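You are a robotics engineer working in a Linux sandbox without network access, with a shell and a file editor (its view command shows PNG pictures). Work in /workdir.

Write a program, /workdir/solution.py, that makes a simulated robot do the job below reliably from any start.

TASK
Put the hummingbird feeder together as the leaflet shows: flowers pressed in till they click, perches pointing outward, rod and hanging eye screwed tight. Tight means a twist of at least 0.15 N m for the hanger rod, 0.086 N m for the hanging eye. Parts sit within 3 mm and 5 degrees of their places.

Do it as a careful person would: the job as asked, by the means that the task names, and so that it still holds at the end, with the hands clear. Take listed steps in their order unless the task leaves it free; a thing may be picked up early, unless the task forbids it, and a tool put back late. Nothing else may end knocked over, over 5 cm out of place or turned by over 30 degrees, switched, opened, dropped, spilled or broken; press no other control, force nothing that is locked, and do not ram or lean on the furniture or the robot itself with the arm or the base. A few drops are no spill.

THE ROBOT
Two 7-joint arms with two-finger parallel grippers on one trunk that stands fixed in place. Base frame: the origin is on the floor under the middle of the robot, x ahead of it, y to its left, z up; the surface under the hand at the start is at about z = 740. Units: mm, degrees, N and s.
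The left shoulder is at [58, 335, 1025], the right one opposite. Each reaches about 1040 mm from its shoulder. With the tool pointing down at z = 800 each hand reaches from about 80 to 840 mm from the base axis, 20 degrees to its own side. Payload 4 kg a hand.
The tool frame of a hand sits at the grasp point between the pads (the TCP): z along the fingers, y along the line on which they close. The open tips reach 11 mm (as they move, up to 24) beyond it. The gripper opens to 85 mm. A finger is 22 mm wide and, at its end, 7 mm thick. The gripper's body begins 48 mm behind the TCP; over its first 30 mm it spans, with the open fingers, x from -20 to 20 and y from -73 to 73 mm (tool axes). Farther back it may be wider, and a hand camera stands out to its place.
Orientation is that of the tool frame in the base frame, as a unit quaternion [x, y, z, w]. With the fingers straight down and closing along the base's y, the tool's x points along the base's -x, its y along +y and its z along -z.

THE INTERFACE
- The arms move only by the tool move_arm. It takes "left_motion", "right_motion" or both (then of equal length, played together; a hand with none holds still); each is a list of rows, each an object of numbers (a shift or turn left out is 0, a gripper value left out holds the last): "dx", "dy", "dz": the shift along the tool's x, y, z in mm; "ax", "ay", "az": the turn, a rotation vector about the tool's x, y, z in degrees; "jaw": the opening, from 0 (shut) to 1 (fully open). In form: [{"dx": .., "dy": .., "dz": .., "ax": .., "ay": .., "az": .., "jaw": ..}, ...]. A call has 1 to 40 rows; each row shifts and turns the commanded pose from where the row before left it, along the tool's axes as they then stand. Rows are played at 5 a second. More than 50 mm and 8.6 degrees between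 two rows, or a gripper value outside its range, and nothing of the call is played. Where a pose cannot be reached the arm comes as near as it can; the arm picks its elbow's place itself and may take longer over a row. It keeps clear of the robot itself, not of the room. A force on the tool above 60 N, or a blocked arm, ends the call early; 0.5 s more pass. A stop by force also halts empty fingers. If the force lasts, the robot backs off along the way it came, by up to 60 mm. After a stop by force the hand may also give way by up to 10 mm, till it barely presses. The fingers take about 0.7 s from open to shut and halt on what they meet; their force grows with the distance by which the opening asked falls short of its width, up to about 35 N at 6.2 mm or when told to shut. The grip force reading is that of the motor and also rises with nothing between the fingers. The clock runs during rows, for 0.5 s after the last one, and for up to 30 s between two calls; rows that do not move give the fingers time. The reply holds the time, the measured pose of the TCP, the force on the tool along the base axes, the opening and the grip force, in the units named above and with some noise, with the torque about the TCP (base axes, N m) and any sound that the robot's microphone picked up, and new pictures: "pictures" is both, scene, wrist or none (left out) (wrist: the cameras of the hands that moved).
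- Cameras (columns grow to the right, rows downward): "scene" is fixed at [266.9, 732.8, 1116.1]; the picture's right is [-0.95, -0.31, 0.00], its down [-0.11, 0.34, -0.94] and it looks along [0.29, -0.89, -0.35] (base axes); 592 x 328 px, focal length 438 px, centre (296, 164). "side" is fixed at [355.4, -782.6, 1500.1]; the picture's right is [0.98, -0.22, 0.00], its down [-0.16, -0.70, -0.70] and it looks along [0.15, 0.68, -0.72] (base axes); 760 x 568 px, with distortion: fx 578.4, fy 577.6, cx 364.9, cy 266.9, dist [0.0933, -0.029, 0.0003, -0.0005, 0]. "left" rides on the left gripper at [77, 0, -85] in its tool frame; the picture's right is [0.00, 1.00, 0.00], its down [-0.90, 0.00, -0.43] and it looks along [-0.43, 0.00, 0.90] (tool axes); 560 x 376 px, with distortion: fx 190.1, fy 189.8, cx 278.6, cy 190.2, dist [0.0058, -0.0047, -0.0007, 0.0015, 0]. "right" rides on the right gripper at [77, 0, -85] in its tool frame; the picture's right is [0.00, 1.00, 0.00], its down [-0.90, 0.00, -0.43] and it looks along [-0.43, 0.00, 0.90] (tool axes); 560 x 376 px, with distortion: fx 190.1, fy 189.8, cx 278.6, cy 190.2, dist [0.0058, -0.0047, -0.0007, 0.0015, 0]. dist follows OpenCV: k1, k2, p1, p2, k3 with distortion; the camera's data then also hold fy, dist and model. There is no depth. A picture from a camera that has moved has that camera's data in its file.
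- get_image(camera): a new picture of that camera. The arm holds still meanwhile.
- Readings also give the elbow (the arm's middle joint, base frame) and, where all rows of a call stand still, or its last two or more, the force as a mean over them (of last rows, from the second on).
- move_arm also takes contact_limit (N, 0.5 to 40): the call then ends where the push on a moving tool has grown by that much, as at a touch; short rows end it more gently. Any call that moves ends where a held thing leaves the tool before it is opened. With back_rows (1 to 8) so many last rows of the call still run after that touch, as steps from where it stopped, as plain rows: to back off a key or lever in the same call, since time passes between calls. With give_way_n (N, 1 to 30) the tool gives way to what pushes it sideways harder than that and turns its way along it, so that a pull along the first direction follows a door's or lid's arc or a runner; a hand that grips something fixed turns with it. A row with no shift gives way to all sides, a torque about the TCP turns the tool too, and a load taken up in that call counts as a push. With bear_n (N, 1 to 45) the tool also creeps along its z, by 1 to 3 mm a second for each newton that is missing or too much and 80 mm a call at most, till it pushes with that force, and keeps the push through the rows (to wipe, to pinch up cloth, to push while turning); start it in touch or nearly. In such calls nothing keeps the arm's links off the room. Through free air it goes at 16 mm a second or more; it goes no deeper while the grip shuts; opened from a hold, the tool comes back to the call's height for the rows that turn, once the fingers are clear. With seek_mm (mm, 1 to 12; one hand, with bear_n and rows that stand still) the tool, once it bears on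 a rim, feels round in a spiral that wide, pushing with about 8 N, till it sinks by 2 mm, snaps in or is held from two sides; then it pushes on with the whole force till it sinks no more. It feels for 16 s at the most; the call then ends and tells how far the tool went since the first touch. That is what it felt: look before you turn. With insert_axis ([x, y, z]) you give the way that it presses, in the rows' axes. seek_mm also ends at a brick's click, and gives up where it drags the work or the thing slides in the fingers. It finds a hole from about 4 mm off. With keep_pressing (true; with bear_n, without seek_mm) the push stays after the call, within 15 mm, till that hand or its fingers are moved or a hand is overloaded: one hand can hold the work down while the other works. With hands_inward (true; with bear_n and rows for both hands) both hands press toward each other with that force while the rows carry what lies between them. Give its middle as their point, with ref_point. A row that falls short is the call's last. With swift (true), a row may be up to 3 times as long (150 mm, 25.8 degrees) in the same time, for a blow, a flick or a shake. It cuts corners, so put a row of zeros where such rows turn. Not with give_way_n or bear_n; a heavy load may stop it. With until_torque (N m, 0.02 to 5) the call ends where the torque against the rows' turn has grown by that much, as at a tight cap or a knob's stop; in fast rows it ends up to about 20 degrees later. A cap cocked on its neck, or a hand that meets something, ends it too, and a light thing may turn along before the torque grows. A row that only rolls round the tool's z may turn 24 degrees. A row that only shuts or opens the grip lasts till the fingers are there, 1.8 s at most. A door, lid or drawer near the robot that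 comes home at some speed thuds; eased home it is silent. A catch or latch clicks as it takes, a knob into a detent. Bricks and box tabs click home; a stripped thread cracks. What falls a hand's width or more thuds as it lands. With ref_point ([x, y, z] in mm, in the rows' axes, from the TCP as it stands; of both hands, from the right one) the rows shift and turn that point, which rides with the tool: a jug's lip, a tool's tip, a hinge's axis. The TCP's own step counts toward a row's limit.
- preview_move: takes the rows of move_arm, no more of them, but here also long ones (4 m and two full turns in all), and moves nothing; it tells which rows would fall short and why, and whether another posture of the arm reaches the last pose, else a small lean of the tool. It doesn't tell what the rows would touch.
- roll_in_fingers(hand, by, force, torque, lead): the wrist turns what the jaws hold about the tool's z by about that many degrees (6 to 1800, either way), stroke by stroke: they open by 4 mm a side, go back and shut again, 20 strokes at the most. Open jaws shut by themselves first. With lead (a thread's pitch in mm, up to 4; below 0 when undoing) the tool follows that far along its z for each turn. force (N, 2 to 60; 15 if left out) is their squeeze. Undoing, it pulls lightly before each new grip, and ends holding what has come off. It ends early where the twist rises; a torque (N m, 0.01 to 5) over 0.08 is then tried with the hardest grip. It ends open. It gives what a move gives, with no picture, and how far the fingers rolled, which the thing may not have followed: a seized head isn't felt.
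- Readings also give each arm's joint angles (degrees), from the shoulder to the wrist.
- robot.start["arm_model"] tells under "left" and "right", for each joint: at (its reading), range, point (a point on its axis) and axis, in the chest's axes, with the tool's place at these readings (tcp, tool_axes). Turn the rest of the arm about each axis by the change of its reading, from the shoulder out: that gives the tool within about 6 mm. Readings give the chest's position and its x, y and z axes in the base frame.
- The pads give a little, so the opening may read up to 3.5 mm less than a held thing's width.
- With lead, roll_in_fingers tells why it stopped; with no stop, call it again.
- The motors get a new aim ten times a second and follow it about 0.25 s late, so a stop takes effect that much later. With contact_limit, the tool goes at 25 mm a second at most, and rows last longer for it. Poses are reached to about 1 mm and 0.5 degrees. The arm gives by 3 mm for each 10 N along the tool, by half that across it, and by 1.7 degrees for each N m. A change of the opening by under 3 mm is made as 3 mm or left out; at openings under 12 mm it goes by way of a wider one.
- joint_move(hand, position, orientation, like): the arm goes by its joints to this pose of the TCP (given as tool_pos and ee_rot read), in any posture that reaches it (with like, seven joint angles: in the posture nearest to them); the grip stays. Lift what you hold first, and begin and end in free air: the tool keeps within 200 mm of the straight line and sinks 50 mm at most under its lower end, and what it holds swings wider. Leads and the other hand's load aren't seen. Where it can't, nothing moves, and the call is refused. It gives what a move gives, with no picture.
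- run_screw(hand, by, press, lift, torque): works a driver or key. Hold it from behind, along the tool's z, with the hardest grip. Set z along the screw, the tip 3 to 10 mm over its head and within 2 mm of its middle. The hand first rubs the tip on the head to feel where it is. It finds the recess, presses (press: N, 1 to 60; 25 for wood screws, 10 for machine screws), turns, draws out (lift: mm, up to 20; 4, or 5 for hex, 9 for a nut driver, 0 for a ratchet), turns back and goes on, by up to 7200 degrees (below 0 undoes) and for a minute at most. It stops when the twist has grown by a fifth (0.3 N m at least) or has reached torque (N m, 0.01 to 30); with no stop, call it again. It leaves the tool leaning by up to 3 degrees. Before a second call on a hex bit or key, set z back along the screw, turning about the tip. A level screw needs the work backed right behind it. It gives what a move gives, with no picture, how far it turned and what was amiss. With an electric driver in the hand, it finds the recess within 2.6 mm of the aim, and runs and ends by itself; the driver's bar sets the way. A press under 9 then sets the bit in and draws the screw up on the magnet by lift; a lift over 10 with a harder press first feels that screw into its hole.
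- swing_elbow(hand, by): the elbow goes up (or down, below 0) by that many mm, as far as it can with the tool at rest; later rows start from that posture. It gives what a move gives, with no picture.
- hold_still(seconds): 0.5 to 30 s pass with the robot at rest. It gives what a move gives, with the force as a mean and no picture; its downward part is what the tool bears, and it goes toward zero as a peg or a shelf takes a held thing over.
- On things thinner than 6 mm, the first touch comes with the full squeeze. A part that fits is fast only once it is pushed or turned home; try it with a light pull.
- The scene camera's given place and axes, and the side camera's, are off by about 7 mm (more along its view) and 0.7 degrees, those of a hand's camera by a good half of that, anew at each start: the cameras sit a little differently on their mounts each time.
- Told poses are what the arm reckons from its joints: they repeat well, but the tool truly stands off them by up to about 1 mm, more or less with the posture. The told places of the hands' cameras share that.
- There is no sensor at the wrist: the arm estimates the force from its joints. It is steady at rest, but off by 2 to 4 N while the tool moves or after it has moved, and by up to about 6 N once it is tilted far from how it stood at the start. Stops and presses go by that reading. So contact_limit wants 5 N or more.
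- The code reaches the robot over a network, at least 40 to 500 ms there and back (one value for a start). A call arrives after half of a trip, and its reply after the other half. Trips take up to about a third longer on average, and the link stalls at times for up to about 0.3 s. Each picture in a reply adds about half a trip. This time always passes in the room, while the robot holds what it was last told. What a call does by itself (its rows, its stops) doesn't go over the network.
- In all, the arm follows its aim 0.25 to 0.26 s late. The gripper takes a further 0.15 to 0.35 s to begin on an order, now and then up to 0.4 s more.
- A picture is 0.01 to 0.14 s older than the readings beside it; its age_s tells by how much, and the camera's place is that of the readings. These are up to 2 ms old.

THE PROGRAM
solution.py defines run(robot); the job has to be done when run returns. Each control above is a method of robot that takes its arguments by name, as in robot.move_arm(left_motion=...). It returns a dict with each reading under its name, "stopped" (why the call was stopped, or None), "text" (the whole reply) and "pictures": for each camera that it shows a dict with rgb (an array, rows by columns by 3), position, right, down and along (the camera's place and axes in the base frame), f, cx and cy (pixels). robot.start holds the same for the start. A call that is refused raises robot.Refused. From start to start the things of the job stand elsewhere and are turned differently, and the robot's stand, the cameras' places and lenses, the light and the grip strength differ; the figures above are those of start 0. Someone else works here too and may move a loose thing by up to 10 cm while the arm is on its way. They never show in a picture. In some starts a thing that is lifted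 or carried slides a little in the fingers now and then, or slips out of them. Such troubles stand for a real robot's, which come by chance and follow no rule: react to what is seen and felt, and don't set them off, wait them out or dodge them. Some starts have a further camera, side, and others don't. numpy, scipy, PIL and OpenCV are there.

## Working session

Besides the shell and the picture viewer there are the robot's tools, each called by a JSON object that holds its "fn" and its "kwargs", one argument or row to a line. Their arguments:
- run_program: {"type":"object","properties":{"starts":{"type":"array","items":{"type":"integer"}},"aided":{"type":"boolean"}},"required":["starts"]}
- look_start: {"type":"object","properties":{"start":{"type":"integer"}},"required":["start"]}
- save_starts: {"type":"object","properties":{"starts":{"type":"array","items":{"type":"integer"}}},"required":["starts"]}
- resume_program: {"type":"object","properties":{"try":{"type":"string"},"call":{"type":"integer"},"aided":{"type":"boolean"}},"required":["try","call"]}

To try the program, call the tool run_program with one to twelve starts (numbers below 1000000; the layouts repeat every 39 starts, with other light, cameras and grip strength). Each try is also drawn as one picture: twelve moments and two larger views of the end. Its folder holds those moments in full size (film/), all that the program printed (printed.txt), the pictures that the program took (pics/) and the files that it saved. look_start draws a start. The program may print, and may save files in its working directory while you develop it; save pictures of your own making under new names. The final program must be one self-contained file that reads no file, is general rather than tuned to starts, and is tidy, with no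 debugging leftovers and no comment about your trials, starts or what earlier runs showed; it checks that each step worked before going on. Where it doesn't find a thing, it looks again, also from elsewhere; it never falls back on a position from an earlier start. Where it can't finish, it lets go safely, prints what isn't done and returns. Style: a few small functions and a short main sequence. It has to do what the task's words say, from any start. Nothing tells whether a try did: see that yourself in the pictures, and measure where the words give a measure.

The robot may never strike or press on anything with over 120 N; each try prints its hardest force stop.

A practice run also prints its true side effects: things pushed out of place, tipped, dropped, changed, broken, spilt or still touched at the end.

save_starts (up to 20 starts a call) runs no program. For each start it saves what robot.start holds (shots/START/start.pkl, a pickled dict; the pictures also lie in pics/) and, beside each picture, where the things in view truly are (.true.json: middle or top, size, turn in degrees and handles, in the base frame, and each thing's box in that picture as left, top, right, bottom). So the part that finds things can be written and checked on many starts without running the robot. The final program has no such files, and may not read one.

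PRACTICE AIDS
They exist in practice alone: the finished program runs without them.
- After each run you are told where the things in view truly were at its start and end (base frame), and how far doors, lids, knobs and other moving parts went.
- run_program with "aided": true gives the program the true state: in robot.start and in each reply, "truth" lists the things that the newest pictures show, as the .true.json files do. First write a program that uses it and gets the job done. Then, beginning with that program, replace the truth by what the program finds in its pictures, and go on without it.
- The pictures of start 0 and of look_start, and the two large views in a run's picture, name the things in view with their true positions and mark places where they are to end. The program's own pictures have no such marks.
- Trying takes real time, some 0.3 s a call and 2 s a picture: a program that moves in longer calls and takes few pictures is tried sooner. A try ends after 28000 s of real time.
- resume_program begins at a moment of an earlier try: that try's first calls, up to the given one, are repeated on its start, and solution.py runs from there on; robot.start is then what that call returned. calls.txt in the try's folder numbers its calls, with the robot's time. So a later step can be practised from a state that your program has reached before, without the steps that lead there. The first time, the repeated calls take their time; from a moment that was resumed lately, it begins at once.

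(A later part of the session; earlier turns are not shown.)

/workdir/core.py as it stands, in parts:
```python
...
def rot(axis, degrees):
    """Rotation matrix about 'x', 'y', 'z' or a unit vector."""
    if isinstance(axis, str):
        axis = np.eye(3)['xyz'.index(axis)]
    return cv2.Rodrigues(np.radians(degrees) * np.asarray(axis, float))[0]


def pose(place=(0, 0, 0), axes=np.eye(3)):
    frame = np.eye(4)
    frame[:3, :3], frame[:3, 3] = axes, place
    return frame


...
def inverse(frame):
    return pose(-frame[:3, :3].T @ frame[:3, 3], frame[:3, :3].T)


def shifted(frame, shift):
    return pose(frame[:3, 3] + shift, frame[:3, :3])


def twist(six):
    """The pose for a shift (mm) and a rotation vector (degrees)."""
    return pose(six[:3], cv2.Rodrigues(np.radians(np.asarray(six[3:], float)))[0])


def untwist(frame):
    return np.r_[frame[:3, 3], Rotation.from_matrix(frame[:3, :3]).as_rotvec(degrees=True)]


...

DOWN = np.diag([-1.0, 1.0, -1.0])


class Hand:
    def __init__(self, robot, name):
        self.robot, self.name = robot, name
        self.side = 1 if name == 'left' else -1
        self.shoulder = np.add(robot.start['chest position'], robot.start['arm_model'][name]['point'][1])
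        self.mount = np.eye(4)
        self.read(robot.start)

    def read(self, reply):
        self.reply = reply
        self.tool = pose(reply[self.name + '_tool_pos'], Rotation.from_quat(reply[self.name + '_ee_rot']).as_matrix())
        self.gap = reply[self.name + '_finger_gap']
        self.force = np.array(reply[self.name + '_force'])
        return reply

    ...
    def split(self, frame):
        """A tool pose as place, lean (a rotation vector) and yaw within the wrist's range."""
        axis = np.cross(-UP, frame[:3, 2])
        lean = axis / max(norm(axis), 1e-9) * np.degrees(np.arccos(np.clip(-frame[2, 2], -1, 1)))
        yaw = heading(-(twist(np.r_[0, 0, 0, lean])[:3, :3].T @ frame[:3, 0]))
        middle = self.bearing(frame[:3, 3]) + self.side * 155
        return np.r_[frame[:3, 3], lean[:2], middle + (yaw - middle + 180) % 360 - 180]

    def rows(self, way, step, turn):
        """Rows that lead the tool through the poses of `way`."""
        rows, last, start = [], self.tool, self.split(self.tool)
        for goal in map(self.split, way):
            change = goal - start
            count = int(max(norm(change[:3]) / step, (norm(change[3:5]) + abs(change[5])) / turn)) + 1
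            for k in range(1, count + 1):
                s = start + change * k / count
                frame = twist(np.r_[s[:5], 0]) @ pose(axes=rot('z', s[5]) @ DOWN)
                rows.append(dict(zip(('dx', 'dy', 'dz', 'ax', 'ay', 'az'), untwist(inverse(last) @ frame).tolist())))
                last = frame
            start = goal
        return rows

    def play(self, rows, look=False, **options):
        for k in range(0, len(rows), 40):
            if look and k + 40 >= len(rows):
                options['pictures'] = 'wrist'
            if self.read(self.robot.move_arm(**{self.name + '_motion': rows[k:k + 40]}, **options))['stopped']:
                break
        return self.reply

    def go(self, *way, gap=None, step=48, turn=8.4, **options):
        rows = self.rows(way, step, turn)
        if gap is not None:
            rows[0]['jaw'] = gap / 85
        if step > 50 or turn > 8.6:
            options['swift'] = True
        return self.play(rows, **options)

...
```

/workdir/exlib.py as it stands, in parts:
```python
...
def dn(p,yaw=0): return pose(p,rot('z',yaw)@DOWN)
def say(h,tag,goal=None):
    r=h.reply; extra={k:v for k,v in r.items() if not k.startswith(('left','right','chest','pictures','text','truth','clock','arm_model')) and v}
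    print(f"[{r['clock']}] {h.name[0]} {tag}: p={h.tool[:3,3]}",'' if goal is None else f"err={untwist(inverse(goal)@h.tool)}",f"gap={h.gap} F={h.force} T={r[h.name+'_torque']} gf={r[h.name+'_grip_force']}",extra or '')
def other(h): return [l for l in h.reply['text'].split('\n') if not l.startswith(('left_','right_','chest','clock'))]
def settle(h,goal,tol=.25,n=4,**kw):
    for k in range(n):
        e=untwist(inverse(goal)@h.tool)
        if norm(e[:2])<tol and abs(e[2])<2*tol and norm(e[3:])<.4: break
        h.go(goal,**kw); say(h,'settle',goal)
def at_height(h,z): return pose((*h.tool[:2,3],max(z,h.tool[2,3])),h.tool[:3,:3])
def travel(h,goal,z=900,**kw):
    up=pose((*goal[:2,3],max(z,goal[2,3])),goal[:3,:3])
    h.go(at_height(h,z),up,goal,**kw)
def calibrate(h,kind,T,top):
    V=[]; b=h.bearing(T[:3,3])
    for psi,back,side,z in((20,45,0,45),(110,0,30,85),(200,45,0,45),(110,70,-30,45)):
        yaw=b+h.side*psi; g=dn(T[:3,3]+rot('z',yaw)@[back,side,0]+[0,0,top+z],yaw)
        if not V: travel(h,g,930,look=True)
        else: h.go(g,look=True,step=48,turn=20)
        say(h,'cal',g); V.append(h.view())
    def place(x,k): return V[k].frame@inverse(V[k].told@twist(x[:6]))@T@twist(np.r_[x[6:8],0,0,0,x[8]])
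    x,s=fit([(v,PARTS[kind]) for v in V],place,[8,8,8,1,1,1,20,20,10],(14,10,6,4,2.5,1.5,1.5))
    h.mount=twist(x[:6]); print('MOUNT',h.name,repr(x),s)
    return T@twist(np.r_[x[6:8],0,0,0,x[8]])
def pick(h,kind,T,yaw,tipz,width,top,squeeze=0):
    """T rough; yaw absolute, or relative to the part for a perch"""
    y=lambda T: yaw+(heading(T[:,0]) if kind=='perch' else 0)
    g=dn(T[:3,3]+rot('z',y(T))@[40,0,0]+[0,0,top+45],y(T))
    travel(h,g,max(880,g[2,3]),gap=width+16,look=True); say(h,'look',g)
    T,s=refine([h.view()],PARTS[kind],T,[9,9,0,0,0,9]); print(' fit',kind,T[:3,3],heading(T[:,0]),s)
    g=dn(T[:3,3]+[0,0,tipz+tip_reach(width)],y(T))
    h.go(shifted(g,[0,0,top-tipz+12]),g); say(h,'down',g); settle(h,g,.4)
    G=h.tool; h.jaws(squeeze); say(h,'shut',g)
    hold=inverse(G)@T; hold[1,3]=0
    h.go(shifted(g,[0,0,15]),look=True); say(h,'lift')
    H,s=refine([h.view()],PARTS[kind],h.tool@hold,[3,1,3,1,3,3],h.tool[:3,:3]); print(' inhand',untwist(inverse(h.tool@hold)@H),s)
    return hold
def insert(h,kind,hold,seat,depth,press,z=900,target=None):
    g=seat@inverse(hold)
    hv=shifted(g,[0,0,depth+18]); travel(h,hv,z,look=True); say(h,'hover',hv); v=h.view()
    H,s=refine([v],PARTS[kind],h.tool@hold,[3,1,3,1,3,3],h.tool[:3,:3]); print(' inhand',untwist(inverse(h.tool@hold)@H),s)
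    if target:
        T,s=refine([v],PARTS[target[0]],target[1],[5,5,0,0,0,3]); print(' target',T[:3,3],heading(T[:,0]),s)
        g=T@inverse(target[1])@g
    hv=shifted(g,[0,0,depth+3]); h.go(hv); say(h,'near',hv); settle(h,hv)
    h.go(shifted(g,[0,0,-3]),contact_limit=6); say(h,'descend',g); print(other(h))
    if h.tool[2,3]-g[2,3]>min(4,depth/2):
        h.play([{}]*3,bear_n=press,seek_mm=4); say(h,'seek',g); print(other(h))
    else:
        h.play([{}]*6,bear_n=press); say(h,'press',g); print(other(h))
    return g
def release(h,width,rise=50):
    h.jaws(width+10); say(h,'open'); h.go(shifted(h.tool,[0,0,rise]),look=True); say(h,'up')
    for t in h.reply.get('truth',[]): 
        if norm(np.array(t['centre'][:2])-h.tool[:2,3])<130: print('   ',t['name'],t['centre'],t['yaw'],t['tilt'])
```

```bash
cd /workdir; cat runs/006*/printed.txt | cut -c1-420
```

```text
[2.4] l go: p=[500.6 399.2 998.9] err=[-0.12 -0.99  1.1   0.14 -0.08  0.09] gap=85.2 F=[ 1.  -0.7  0.6] T=[0.11, 0.2, -0.07] gf=0.0 
[3.9] l zero: p=[500.1 399.8 999.4] err=[ 0.01 -0.22  0.6   0.14 -0.08  0.09] gap=85.2 F=[ 1.4 -0.4  0.7] T=[0.03, 0.26, -0.04] gf=0.0 
[4.7] l zero: p=[500.2 399.8 999.5] err=[-0.07 -0.27  0.5   0.14 -0.08  0.09] gap=85.2 F=[ 1.3 -0.3  0.6] T=[0.02, 0.24, -0.05] gf=0.0 
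[5.5] l again: p=[ 500.2  399.7 1000.3] err=[-0.02 -0.36 -0.3   0.14 -0.08  0.09] gap=85.2 F=[ 0.9 -0.2  0.3] T=[0.05, 0.18, -0.06] gf=0.1 
[6.3] l again: p=[500.  400.3 999.7] err=[-0.15  0.26  0.3  -0.34  0.38  0.09] gap=85.2 F=[ 1.9  0.2 -0.6] T=[-0.02, 0.31, -0.09] gf=0.0 
[7.1] l again: p=[ 499.8  400.5 1000.7] err=[-0.08  0.53 -0.7   0.14 -0.08 -0.38] gap=85.2 F=[ 0.7 -0.1 -0.1] T=[-0.01, 0.18, -0.06] gf=0.0 
[7.9] l step: p=[ 499.9  400.6 1000.4] err=[-0.21  0.57 -0.4   0.14 -0.08 -0.38] gap=85.2 F=[ 0.7 -0.1  0. ] T=[-0.03, 0.19, -0.09] gf=0.0 
[8.7] l step: p=[ 498.8  399.9 1000.5] err=[ 1.09  0.51 -0.5   0.14 -0.08 -0.38] gap=85.2 F=[ 1.3 -0.2 -0.5] T=[-0.01, 0.24, -0.12] gf=0.0 
{'stopped': None, 'text': 'right hand would fall short: row 1, 2 (row 1: joint 4 at its end (1 is at the shoulder); short by 186.0 mm and 0.0 degrees; no clear posture reaches the last pose from here)', 'right hand would fall short': 'row 1, 2 (row 1: joint 4 at its end (1 is at the shoulder); short by 186.0 mm and 0.0 degrees; no clear posture reaches the last pose from here)', 'truth': [{'name': 'nectar bowl', 'cen
{'stopped': None, 'text': 'every row is in reach', 'every row is in reach': '', 'truth': [{'name': 'nectar bowl', 'centre': [535.0, 10.0, 778.0], 'size': [140.0, 140.0, 76.0], 'yaw': 89.0, 'tilt': 0, 'foot_top_z': [740.0, 816.0]}, {'name': 'feeder cover', 'centre': [516.0, 220.0, 754.0], 'size': [154.0, 154.0, 29.0], 'yaw': -125.0, 'tilt': 0, 'foot_top_z': [740.0, 769.0]}, {'name': 'green perch', 'centre': [406.0, -8
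[11.3] r cal: p=[578.4  22.4 861.1] err=[-0.14 -0.05 -0.1   0.34  0.05  0.14] gap=85.2 F=[0.4 0.7 1.8] T=[-0.17, 0.11, 0.11] gf=0.1 
[13.1] r cal: p=[563.3  17.8 901.4] err=[-0.31 -0.65 -0.4  -0.23  0.46  0.16] gap=85.2 F=[0.7 1.  1. ] T=[-0.17, 0.12, 0.04] gf=0.0 
[15.1] r cal: p=[491.7  -2.6 860.9] err=[-0.1   0.17  0.1  -0.15  0.21 -0.09] gap=85.2 F=[1.6 0.3 1. ] T=[0.05, 0.25, 0.14] gf=0.0 
[17.7] r cal: p=[526.6 -65.9 859.6] err=[-0.64  0.99  1.4   0.37 -0.28 -0.09] gap=85.2 F=[ 0.5 -0.9  1.3] T=[0.19, 0.29, 0.12] gf=0.1 
MOUNT right array([-3.22, -2.95, 14.07, -0.42, -0.16, -0.29, -0.26, -0.21,  0.97]) [np.float64(1.0), np.float64(1.0), np.float64(1.0), np.float64(1.0)]
[20.4] r look: p=[573.6   3.1 862.1] err=[ 0.57  0.16 -1.1  -0.11  0.01 -0.24] gap=23.7 F=[1.3 0.9 0.9] T=[-0.03, 0.18, 0.18] gf=0.1 
 fit bowl [534.59   9.91 740.  ] 1.1206340017523606 1.0
[21.5] r down: p=[534.8  10.9 806.7] err=[-0.04  1.01 -1.09 -0.25 -0.21 -0.24] gap=23.7 F=[1.5 0.4 1.4] T=[0.0, 0.08, 0.1] gf=0.0 
[23.0] r settle: p=[534.4   9.  805.4] err=[ 0.03 -0.93  0.21  0.26  0.32  0.44] gap=23.7 F=[ 1.  -1.   0.7] T=[0.2, 0.19, -0.04] gf=0.1 
[24.6] r settle: p=[534.7  10.2 805.6] err=[-0.06  0.31  0.01 -0.12 -0.1  -0.13] gap=23.7 F=[ 0.5 -0.8 -0.4] T=[0.25, 0.1, 0.06] gf=0.0 
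[26.0] r shut: p=[534.2  11.1 805.5] err=[ 0.59  1.11  0.11 -0.12 -0.1  -0.24] gap=8.1 F=[ 0.5 -1.2  0.1] T=[0.15, 0.12, 0.14] gf=27.5 
[27.5] r lift: p=[535.2   8.9 820.2]  gap=8.1 F=[ 0.7  1.1 -0.9] T=[-0.01, 0.12, 0.22] gf=27.7 
 inhand [ 0.02 -0.61 -0.06  0.18 -0.2  -0.22] 0.9746835443037974
[29.9] r set: p=[534.9 -52.2 805.4] err=[-0.1   0.18  0.2   0.11 -0.01 -0.27] gap=8.1 F=[-0.5 -1.1  5.7] T=[0.13, 0.33, 0.31] gf=28.0 
[31.5] r open: p=[534.9 -52.2 805.4]  gap=20.0 F=[ 1.6 -0.6  0.2] T=[0.14, 0.26, 0.33] gf=0.1 
[32.5] r up: p=[535.1 -52.8 862.6]  gap=20.0 F=[0.5 0.8 0.3] T=[-0.21, -0.04, -0.12] gf=0.0 
    nectar bowl [536.0, -52.0, 778.0] 89.0 0
[38.1] l cal: p=[576.9 -67.4 860.3] err=[ 0.19 -0.49  0.7  -0.23  0.04  0.26] gap=85.2 F=[-0.1  0.7  1.1] T=[-0.09, 0.09, -0.07] gf=0.0 
[40.0] l cal: p=[505.4 -41.7 900.8] err=[-0.28  1.16  0.2   0.35  0.11 -0.39] gap=85.2 F=[ 0.3 -1.2  0.6] T=[0.18, 0.17, -0.12] gf=0.0 
[42.0] l cal: p=[492.7 -37.4 861.5] err=[ 0.43 -0.16 -0.5   0.    0.    0.26] gap=85.2 F=[ 1.9  0.8 -0.4] T=[-0.14, 0.33, 0.0] gf=0.0 
[44.5] l cal: p=[584.4   3.1 858.9] err=[ 1.44  1.28  2.1  -0.13  0.19  0.34] gap=85.2 F=[ 0.3 -0.8  0.1] T=[0.03, 0.15, -0.07] gf=0.0 
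MOUNT left array([-1.15,  6.25, -0.6 ,  0.23, -0.44, -0.19,  1.58,  0.69, -0.07]) [np.float64(1.0), np.float64(0.9635627530364372), np.float64(0.9479768786127167), np.float64(1.0)]
[48.4] l look: p=[557.1 220.8 815.9] err=[-1.1   0.8  -1.9  -0.11 -0.11 -0.34] gap=48.4 F=[1.9 0.  0.7] T=[0.04, 0.35, -0.1] gf=0.0 
 fit cover [516.68 220.47 740.  ] -79.83726628465203 0.9979959919839679
[49.5] l down: p=[515.9 221.  777.8] err=[ 0.78  0.53 -1.12 -0.23  0.    0.11] gap=48.4 F=[0.4 0.  2.2] T=[0.03, 0.19, -0.02] gf=0.2 
[50.3] l settle: p=[516.1 220.7 777.6] err=[ 0.58  0.23 -0.92 -0.34  0.11  0.  ] gap=48.8 F=[-0.6  1.4  4.6] T=[0.02, 0.24, 0.0] gf=1.4 
[51.1] l settle: p=[518.1 220.7 777.9] err=[-1.42  0.23 -1.22 -0.11  0.23 -0.11] gap=48.8 F=[-0.3  1.9  7.3] T=[0.12, 0.22, 0.04] gf=1.2 
[52.1] l settle: p=[516.5 219.9 773.6] err=[ 0.18 -0.57  3.08  0.57 -0.34 -0.11] gap=48.4 F=[ 1.4 -1.3 -0.4] T=[0.24, 0.26, 0.03] gf=0.1 
[52.9] l settle: p=[516.3 220.6 777.1] err=[ 0.38  0.13 -0.42  0.    0.23  0.23] gap=48.4 F=[1.1 1.1 0.5] T=[-0.11, 0.3, -0.02] gf=0.1 
[54.3] l shut: p=[516.3 220.6 776.9] err=[ 0.38  0.13 -0.22  0.    0.23  0.23] gap=31.2 F=[1.2 1.2 1. ] T=[-0.14, 0.24, -0.04] gf=27.8 
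[55.1] l lift: p=[516.4 220.  791.5]  gap=31.2 F=[ 1.2  0.7 -1. ] T=[-0.04, 0.17, -0.02] gf=27.7 
 inhand [-0.98  2.15  0.12 -0.43 -0.11 -0.04] 1.0
[57.9] l hover: p=[537.  -51.3 865.9] err=[-1.07  0.2  -0.8  -0.   -0.46 -0.28] gap=31.2 F=[ 0.5  0.5 -0.6] T=[-0.15, 0.19, -0.03] gf=27.5 
 inhand [-0.98  1.77 -0.19 -0.76 -0.18 -0.13] 1.0
 target [536.31 -51.5  740.  ] 0.9003188559005052 0.0
[58.9] l near: p=[536.3 -50.8 849.3] err=[-0.37  0.7   0.8  -0.11  0.23  0.18] gap=31.2 F=[ 1.1 -0.2 -0.2] T=[-0.07, 0.16, 0.07] gf=28.1 
[59.7] l settle: p=[535.8 -52.2 850.1] err=[ 0.12 -0.71  0.    0.34 -0.   -0.28] gap=31.2 F=[ 0.5  0.1 -0.2] T=[-0.1, 0.09, -0.06] gf=28.1 
[60.5] l settle: p=[535.4 -51.2 850.4] err=[ 0.53  0.29 -0.3  -0.46 -0.11  0.18] gap=31.2 F=[ 1.  -0.4  0.9] T=[0.0, 0.2, -0.01] gf=27.5 
[61.3] l settle: p=[536.8 -51.4 849.8] err=[-0.87  0.1   0.3   0.34  0.11  0.18] gap=31.2 F=[ 1.5 -0.4 -0.1] T=[0.05, 0.24, 0.04] gf=27.9 
[62.1] l settle: p=[535.  -51.4 850.4] err=[ 0.93  0.09 -0.3  -0.34  0.   -0.28] gap=31.2 F=[ 0.1 -1.4 -0.5] T=[0.23, 0.1, 0.05] gf=28.0 
[64.6] l descend: p=[536.7 -51.8 805.8] err=[-0.78 -0.3   1.3   0.11 -0.11 -0.05] gap=31.2 F=[1.5 0.2 3.9] T=[0.1, 0.36, -0.04] gf=27.5 
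["left joints allow a turn about the tool's z of: [60.0, -350.0]"]
[66.4] l press: p=[536.9 -51.9 805.8] err=[-0.98 -0.4   1.3   0.11 -0.23 -0.05] gap=31.2 F=[-1.8  2.1 10.9] T=[0.16, 0.35, -0.05] gf=27.6 
["left joints allow a turn about the tool's z of: [60.0, -350.0]"]
[68.0] l open: p=[536.9 -51.8 805.7]  gap=42.4 F=[1.6 0.  1.2] T=[0.02, 0.27, -0.01] gf=0.0 
[69.8] l up: p=[536.2 -51.8 868.5]  gap=42.4 F=[ 0.9 -0.4  0.3] T=[0.05, 0.22, 0.05] gf=0.0 
    nectar bowl [538.0, -52.0, 778.0] 90.0 0
    feeder cover [539.0, -51.0, 783.0] -124.0 0
COVER array([[  0.18,   0.98,   0.  , 538.62],
       [ -0.98,   0.18,   0.  , -50.83],
       [  0.  ,  -0.  ,   1.  , 768.94],
       [  0.  ,   0.  ,   0.  ,   1.  ]]) 1.0
[75.8] r look: p=[ 634.1 -337.2  803.8] err=[ 0.24 -0.3   1.2   0.04  0.46  0.33] gap=42.0 F=[0.7 1.4 0.5] T=[-0.25, 0.03, 0.0] gf=0.1 
 fit flower [ 594.44 -330.41  740.  ] -0.8056171115228135 0.8823529411764706
[76.9] r down: p=[ 594.4 -331.   772.4] err=[-0.06 -0.59 -0.24  0.2  -0.36 -0.24] gap=42.0 F=[0.3 0.5 1.4] T=[-0.08, 0.04, 0.01] gf=0.1 
[77.7] r settle: p=[ 594.3 -329.9  771.2] err=[ 0.23  0.48  0.96 -0.22  0.13  0.33] gap=42.0 F=[ 1.  -0.6  2.1] T=[0.06, -0.01, 0.09] gf=0.0 
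[78.5] r settle: p=[ 594.6 -330.9  772.8] err=[-0.24 -0.45 -0.64  0.21 -0.25 -0.24] gap=42.0 F=[ 1.  -0.1  0.9] T=[-0.04, 0.2, 0.01] gf=0.0 
[79.3] r settle: p=[ 594.3 -330.1  771.5] err=[ 0.19  0.28  0.66  0.15  0.45 -0.24] gap=42.0 F=[1.4 0.5 1.3] T=[-0.04, 0.23, 0.28] gf=0.1 
[80.1] r settle: p=[ 594.4 -330.2  772.8] err=[ 0.08  0.2  -0.64 -0.22  0.13  0.33] gap=42.0 F=[1.1 0.6 0.4] T=[-0.12, 0.16, 0.04] gf=0.1 
[81.8] r shut: p=[ 594.6 -330.6  772.6] err=[-0.19 -0.16 -0.44 -0.22  0.13  0.21] gap=25.6 F=[1.3 0.6 0.4] T=[-0.12, 0.18, 0.16] gf=27.0 
[82.6] r lift: p=[ 593.8 -330.4  787.7]  gap=25.6 F=[ 1.2  0.8 -0.4] T=[-0.25, 0.22, -0.07] gf=28.1 
 inhand [ 0.51 -0.52 -0.89  0.21  0.41 -0.18] 0.9285714285714286
[85.1] r hover: p=[546.2 -97.1 842.1] err=[ 0.71 -0.03 -0.36 -0.36 -0.2  -0.12] gap=25.6 F=[1.2 1.5 1.1] T=[-0.15, 0.11, 0.15] gf=27.7 
 inhand [-0.34 -0.69  0.38  0.07 -0.27  0.07] 1.0
 target [538.01 -51.99 768.94] -79.70122245075898 0.9052224371373307
[86.0] r near: p=[546.5 -99.1 826.6] err=[-0.31 -0.71  0.14  0.02  0.23 -0.08] gap=25.6 F=[1.3 1.2 1.1] T=[0.03, 0.22, 0.17] gf=28.0 
[86.8] r settle: p=[546.4 -97.6 826.3] err=[ 0.04  0.75  0.45  0.02  0.23 -0.08] gap=25.6 F=[0.9 0.5 0.4] T=[-0.02, 0.22, 0.11] gf=28.2 
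[87.6] r settle: p=[545.8 -99.3 827.1] err=[ 0.35 -1.03 -0.36  0.45 -0.15 -0.08] gap=25.6 F=[ 0.9  1.8 -0.4] T=[-0.19, 0.18, 0.09] gf=27.9 
[88.4] r settle: p=[546.3 -97.9 826. ] err=[ 0.09  0.43  0.74 -0.35 -0.09 -0.08] gap=25.6 F=[ 0.5 -0.2  1.1] T=[0.03, 0.01, 0.15] gf=27.7 
[89.2] r settle: p=[547.1 -98.6 827.1] err=[-0.82 -0.12 -0.36 -0.11  0.12  0.38] gap=25.6 F=[ 0.6 -0.2  0.2] T=[0.03, 0.07, 0.02] gf=27.8 
[90.7] r descend: p=[546.3 -98.  815.9] err=[ 0.08  0.35 -3.16 -0.1   0.24 -0.08] gap=25.6 F=[1.5 0.5 1.4] T=[-0.14, 0.32, 0.2] gf=28.1 {'stopped': "stopped in row 1 (right hand): the force on the tool changed by as much as was asked; the commanded pose now lies on the row's line, as far along as the tool got", 'stopped in row 1 (right hand)': "the force on the tool changed by as much as was asked; the commanded pose
["right joints allow a turn about the tool's z of: [360.0, -70.0]", "stopped in row 1 (right hand): the force on the tool changed by as much as was asked; the commanded pose now lies on the row's line, as far along as the tool got"]
[92.5] r press: p=[547.5 -97.9 812.5] err=[-1.1   0.63  0.24 -0.13 -0.22 -0.08] gap=25.2 F=[-3.6 -2.2 23.1] T=[-0.28, 0.28, 0.26] gf=27.6 {'heard': 'snap'}
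["right joints allow a turn about the tool's z of: [360.0, -70.0]", 'heard: snap']
[93.9] r open: p=[547.4 -97.9 812.6]  gap=36.0 F=[1.1 1.  2.4] T=[-0.17, 0.19, 0.21] gf=0.0 
[94.9] r up: p=[546.  -98.4 849.4]  gap=36.0 F=[ 0.7  0.9 -0.2] T=[-0.07, 0.25, 0.0] gf=0.1 
    nectar bowl [538.0, -52.0, 778.0] 90.0 0
    feeder cover [539.0, -52.0, 783.0] -125.0 0
    green perch [575.0, -189.0, 748.0] 86.0 0
    feeder flower [547.0, -98.0, 792.0] 128.0 0
[98.5] r look: p=[ 574.3 -244.3  800.8] err=[ 0.68  1.05  0.2  -0.16  0.01 -0.27] gap=32.0 F=[-0.3  0.4  1.2] T=[-0.1, -0.03, 0.12] gf=0.0 
 fit perch [ 573.49 -205.03  740.  ] 85.35148348597195 0.9078341013824884
[99.8] r down: p=[ 573.5 -204.4  767.7] err=[ 0.62 -0.04 -0.1  -0.08  0.08  0.3 ] gap=32.0 F=[0.7 0.1 1.2] T=[-0.04, 0.07, 0.18] gf=0.1 
[100.6] r settle: p=[ 573.2 -205.9  767.9] err=[-0.89 -0.22 -0.3  -0.23  0.25 -0.27] gap=32.0 F=[0.9 1.2 0.7] T=[-0.15, 0.09, 0.12] gf=0.1 
[101.4] r settle: p=[ 573.6 -204.6  766.9] err=[ 0.43  0.07  0.7   0.32 -0.18  0.3 ] gap=32.0 F=[0.7 0.6 0.7] T=[-0.14, 0.06, -0.02] gf=0.1 
[102.2] r settle: p=[ 573.5 -205.4  768.3] err=[-0.37  0.04 -0.7  -0.08  0.08 -0.19] gap=32.0 F=[0.3 1.3 0.1] T=[-0.23, -0.02, -0.05] gf=0.0 
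[103.6] r shut: p=[ 573.6 -205.   768.4] err=[ 0.03  0.11 -0.8  -0.08  0.08 -0.19] gap=16.0 F=[0.3 1.2 0.2] T=[-0.19, 0.06, -0.05] gf=27.6 
[104.4] r lift: p=[ 573.3 -205.   782.3]  gap=16.0 F=[ 0.6  0.4 -0.5] T=[0.06, 0.04, -0.08] gf=27.9 
 inhand [-0.44  0.62 -0.05  0.21  1.16 -0.37] 0.9545454545454546
[109.7] r hover: p=[ 553.7 -135.4  840.4] err=[-0.22  0.27  0.84  0.31  0.02 -0.1 ] gap=16.0 F=[0.1 0.7 1.1] T=[0.06, 0.07, 0.16] gf=27.7 
 inhand [-0.85  0.63 -0.15  0.15  1.63 -0.24] 0.9942857142857143
 target [539.6  -52.07 768.94] -79.75962655922093 0.9454545454545454
[110.6] r near: p=[ 555.  -136.7  826.2] err=[-0.1  -0.07  0.04 -0.27  0.21  0.29] gap=16.0 F=[0.5 0.2 1.6] T=[-0.01, 0.14, 0.29] gf=28.0 
[111.4] r settle: p=[ 554.8 -137.3  826.1] err=[ 0.45  0.23  0.14  0.31  0.02 -0.12] gap=16.0 F=[0.4 0.3 1.3] T=[-0.15, 0.22, 0.15] gf=28.3 
[112.2] r settle: p=[ 555.4 -136.2  826.5] err=[-0.52 -0.55 -0.26 -0.32 -0.2  -0.12] gap=16.0 F=[ 0.1 -0.7  0. ] T=[0.06, -0.07, 0.0] gf=27.8 
[113.0] r settle: p=[ 554.6 -136.4  826.8] err=[-0.47  0.27 -0.56  0.31  0.02  0.29] gap=16.0 F=[1.2 0.3 1. ] T=[-0.1, 0.32, 0.01] gf=27.4 
[113.8] r settle: p=[ 555.5 -137.7  825.7] err=[ 0.97 -0.38  0.54 -0.11  0.22 -0.03] gap=16.0 F=[0.5 0.7 1.7] T=[-0.18, 0.07, 0.07] gf=28.4 
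[115.2] r descend: p=[ 554.8 -137.3  807.7] err=[ 0.45  0.23  0.54  0.11 -0.41 -0.12] gap=16.0 F=[-0.5 -0.7  5.9] T=[-0.04, 0.13, 0.23] gf=27.5 
["right joints allow a turn about the tool's z of: [120.0, -320.0]"]
[117.0] r press: p=[ 557.  -140.   804.5] err=[ 3.5  -1.45  3.75  0.43 -0.38  0.04] gap=16.0 F=[-0.5 -5.  13.8] T=[-0.12, 0.26, 0.31] gf=28.1 
["right joints allow a turn about the tool's z of: [120.0, -320.0]"]
[119.2] r open: p=[ 557.2 -139.7  805.3]  gap=26.4 F=[0.4 1.  0.9] T=[-0.06, -0.07, 0.16] gf=0.1 
[120.3] r up: p=[ 554.8 -136.6  847.4]  gap=26.4 F=[1.3 1.  1.1] T=[-0.15, 0.36, -0.11] gf=0.1 
    nectar bowl [536.0, -51.0, 778.0] 92.0 0
    feeder cover [537.0, -51.0, 783.0] -122.0 0
    green perch [560.0, -151.0, 788.0] -77.0 0
    feeder flower [632.0, -197.0, 750.0] -145.0 0
    feeder flower [547.0, -97.0, 792.0] 131.0 0
```

```bash
cd /workdir; tail -3 runs/006*/calls.txt; python3 - <<'E'
s=open('core.py').read()
s=s.replace("""        self.read(robot.start)

""","""        self.read(robot.start)
        self.aim = self.tool

""")
s=s.replace("rows, last, start = [], self.tool, self.split(self.tool)","rows, last, start = [], self.aim, self.split(self.aim)")
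s=s.replace("""            if self.read(self.robot.move_arm(**{self.name + '_motion': rows[k:k + 40]}, **options))['stopped']:
                break
        return self.reply
""","""            if self.read(self.robot.move_arm(**{self.name + '_motion': rows[k:k + 40]}, **options))['stopped']:
                break
        for row in rows:
            self.aim = self.aim @ twist([row.get(key, 0) for key in ROW])
        if self.reply['stopped'] or 'bear_n' in options:
            self.aim = self.tool
        return self.reply
""")
s=s.replace("zip(('dx', 'dy', 'dz', 'ax', 'ay', 'az'), untw","zip(ROW, untw").replace("DOWN = np.diag([-1.0, 1.0, -1.0])","DOWN = np.diag([-1.0, 1.0, -1.0])\nROW = ('dx', 'dy', 'dz', 'ax', 'ay', 'az')")
s=s.replace("""turn=8.4, **options):
        rows = self.rows(way, step, turn)
""","""turn=8.4, rest=0, **options):
        rows = self.rows(way, step, turn) + [{}] * rest
""")
open('core.py','w').write(s)
s=open('exlib.py').read()
s=s.replace("; settle(h,g,.4)","").replace("; settle(h,hv)","").replace("look=True","look=True,rest=2").replace("h.go(hv); say","h.go(hv,rest=2); say").replace("12]),g); say","12]),g,rest=1); say")
s=s.replace("pose((*h.tool[:2,3],max(z,h.tool[2,3])),h.tool[:3,:3])","pose((*h.aim[:2,3],max(z,h.aim[2,3])),h.aim[:3,:3])")
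s=s.replace("'truth','clock','arm_model'","'truth','clock','arm_model','stopped in'")
s=s.replace("print(' inhand',untwist(inverse(h.tool@hold)@H),s)","print(' inhand',inh(h,hold,H),s)")
s+='''
def inh(h,hold,H):
    A=inverse(h.tool)@H
    return np.r_[A[:3,3]-hold[:3,3],untwist(A@inverse(hold))[3:]]
def truth(h,*names):
    for t in h.reply.get('truth',[]):
        if any(n in t['name'] for n in names): print('   ',{k:v for k,v in t.items() if k not in('size','box')})
'''
open('exlib.py','w').write(s)
E
cat > ex4.py <<'E'
def run(robot):
    L,R=Hand(robot,'left'),Hand(robot,'right')
    R.mount=twist(np.array([-3.22, -2.95, 14.07, -0.42, -0.16, -0.29]))
    travel(R,dn((450,-380,950),-10),950,step=70,turn=20)
    g=dn((500,300,950),30)
    for d in([0,0,20],[0,0,3],[20,0,0],[0,0,20],[0,-20,0],[0,0,3]):
        L.go(shifted(g,d),g,rest=2); say(L,f'from {d}',g); print(L.reply['left_joint angles'])
    for k in range(6): L.play([{'dx':.3}]); say(L,'step',L.aim); print(L.reply['left_joint angles'])
    C=calibrate(L,'cover',pose((537,-51,769),rot('z',-77)),40); print(repr(C))
    hold=pick(L,'washer',pose((675,93,740)),0,1.5,26,8,20)
    insert(L,'washer',hold,pose(C[:3,3]+[0,0,29]),9,6,880,('cover',C)); release(L,26)
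    hold=pick(L,'rod',pose((750,343,740)) if 0 else pose((760,343,740)),280,93,6,129)
    insert(L,'rod',hold,pose(C[:3,3]+[0,0,40]),7,5,1010,('cover',C))
    for k in range(3):
        L.play([{'az':20}]*5,bear_n=5); say(L,'turn'); print(other(L)); 
    L.read(robot.get_image(camera='left')); truth(L,'rod','cover','bowl')
    for k in range(2):
        L.read(robot.roll_in_fingers(hand='left',by=720,lead=1,torque=.1)); say(L,'roll'); print(other(L))
        L.read(robot.get_image(camera='left')); truth(L,'rod','cover','bowl')
E
cat core.py exlib.py ex4.py > solution.py
```

```text
81 117.0 s move_arm
82 119.2 s move_arm
83 120.3 s move_arm
```

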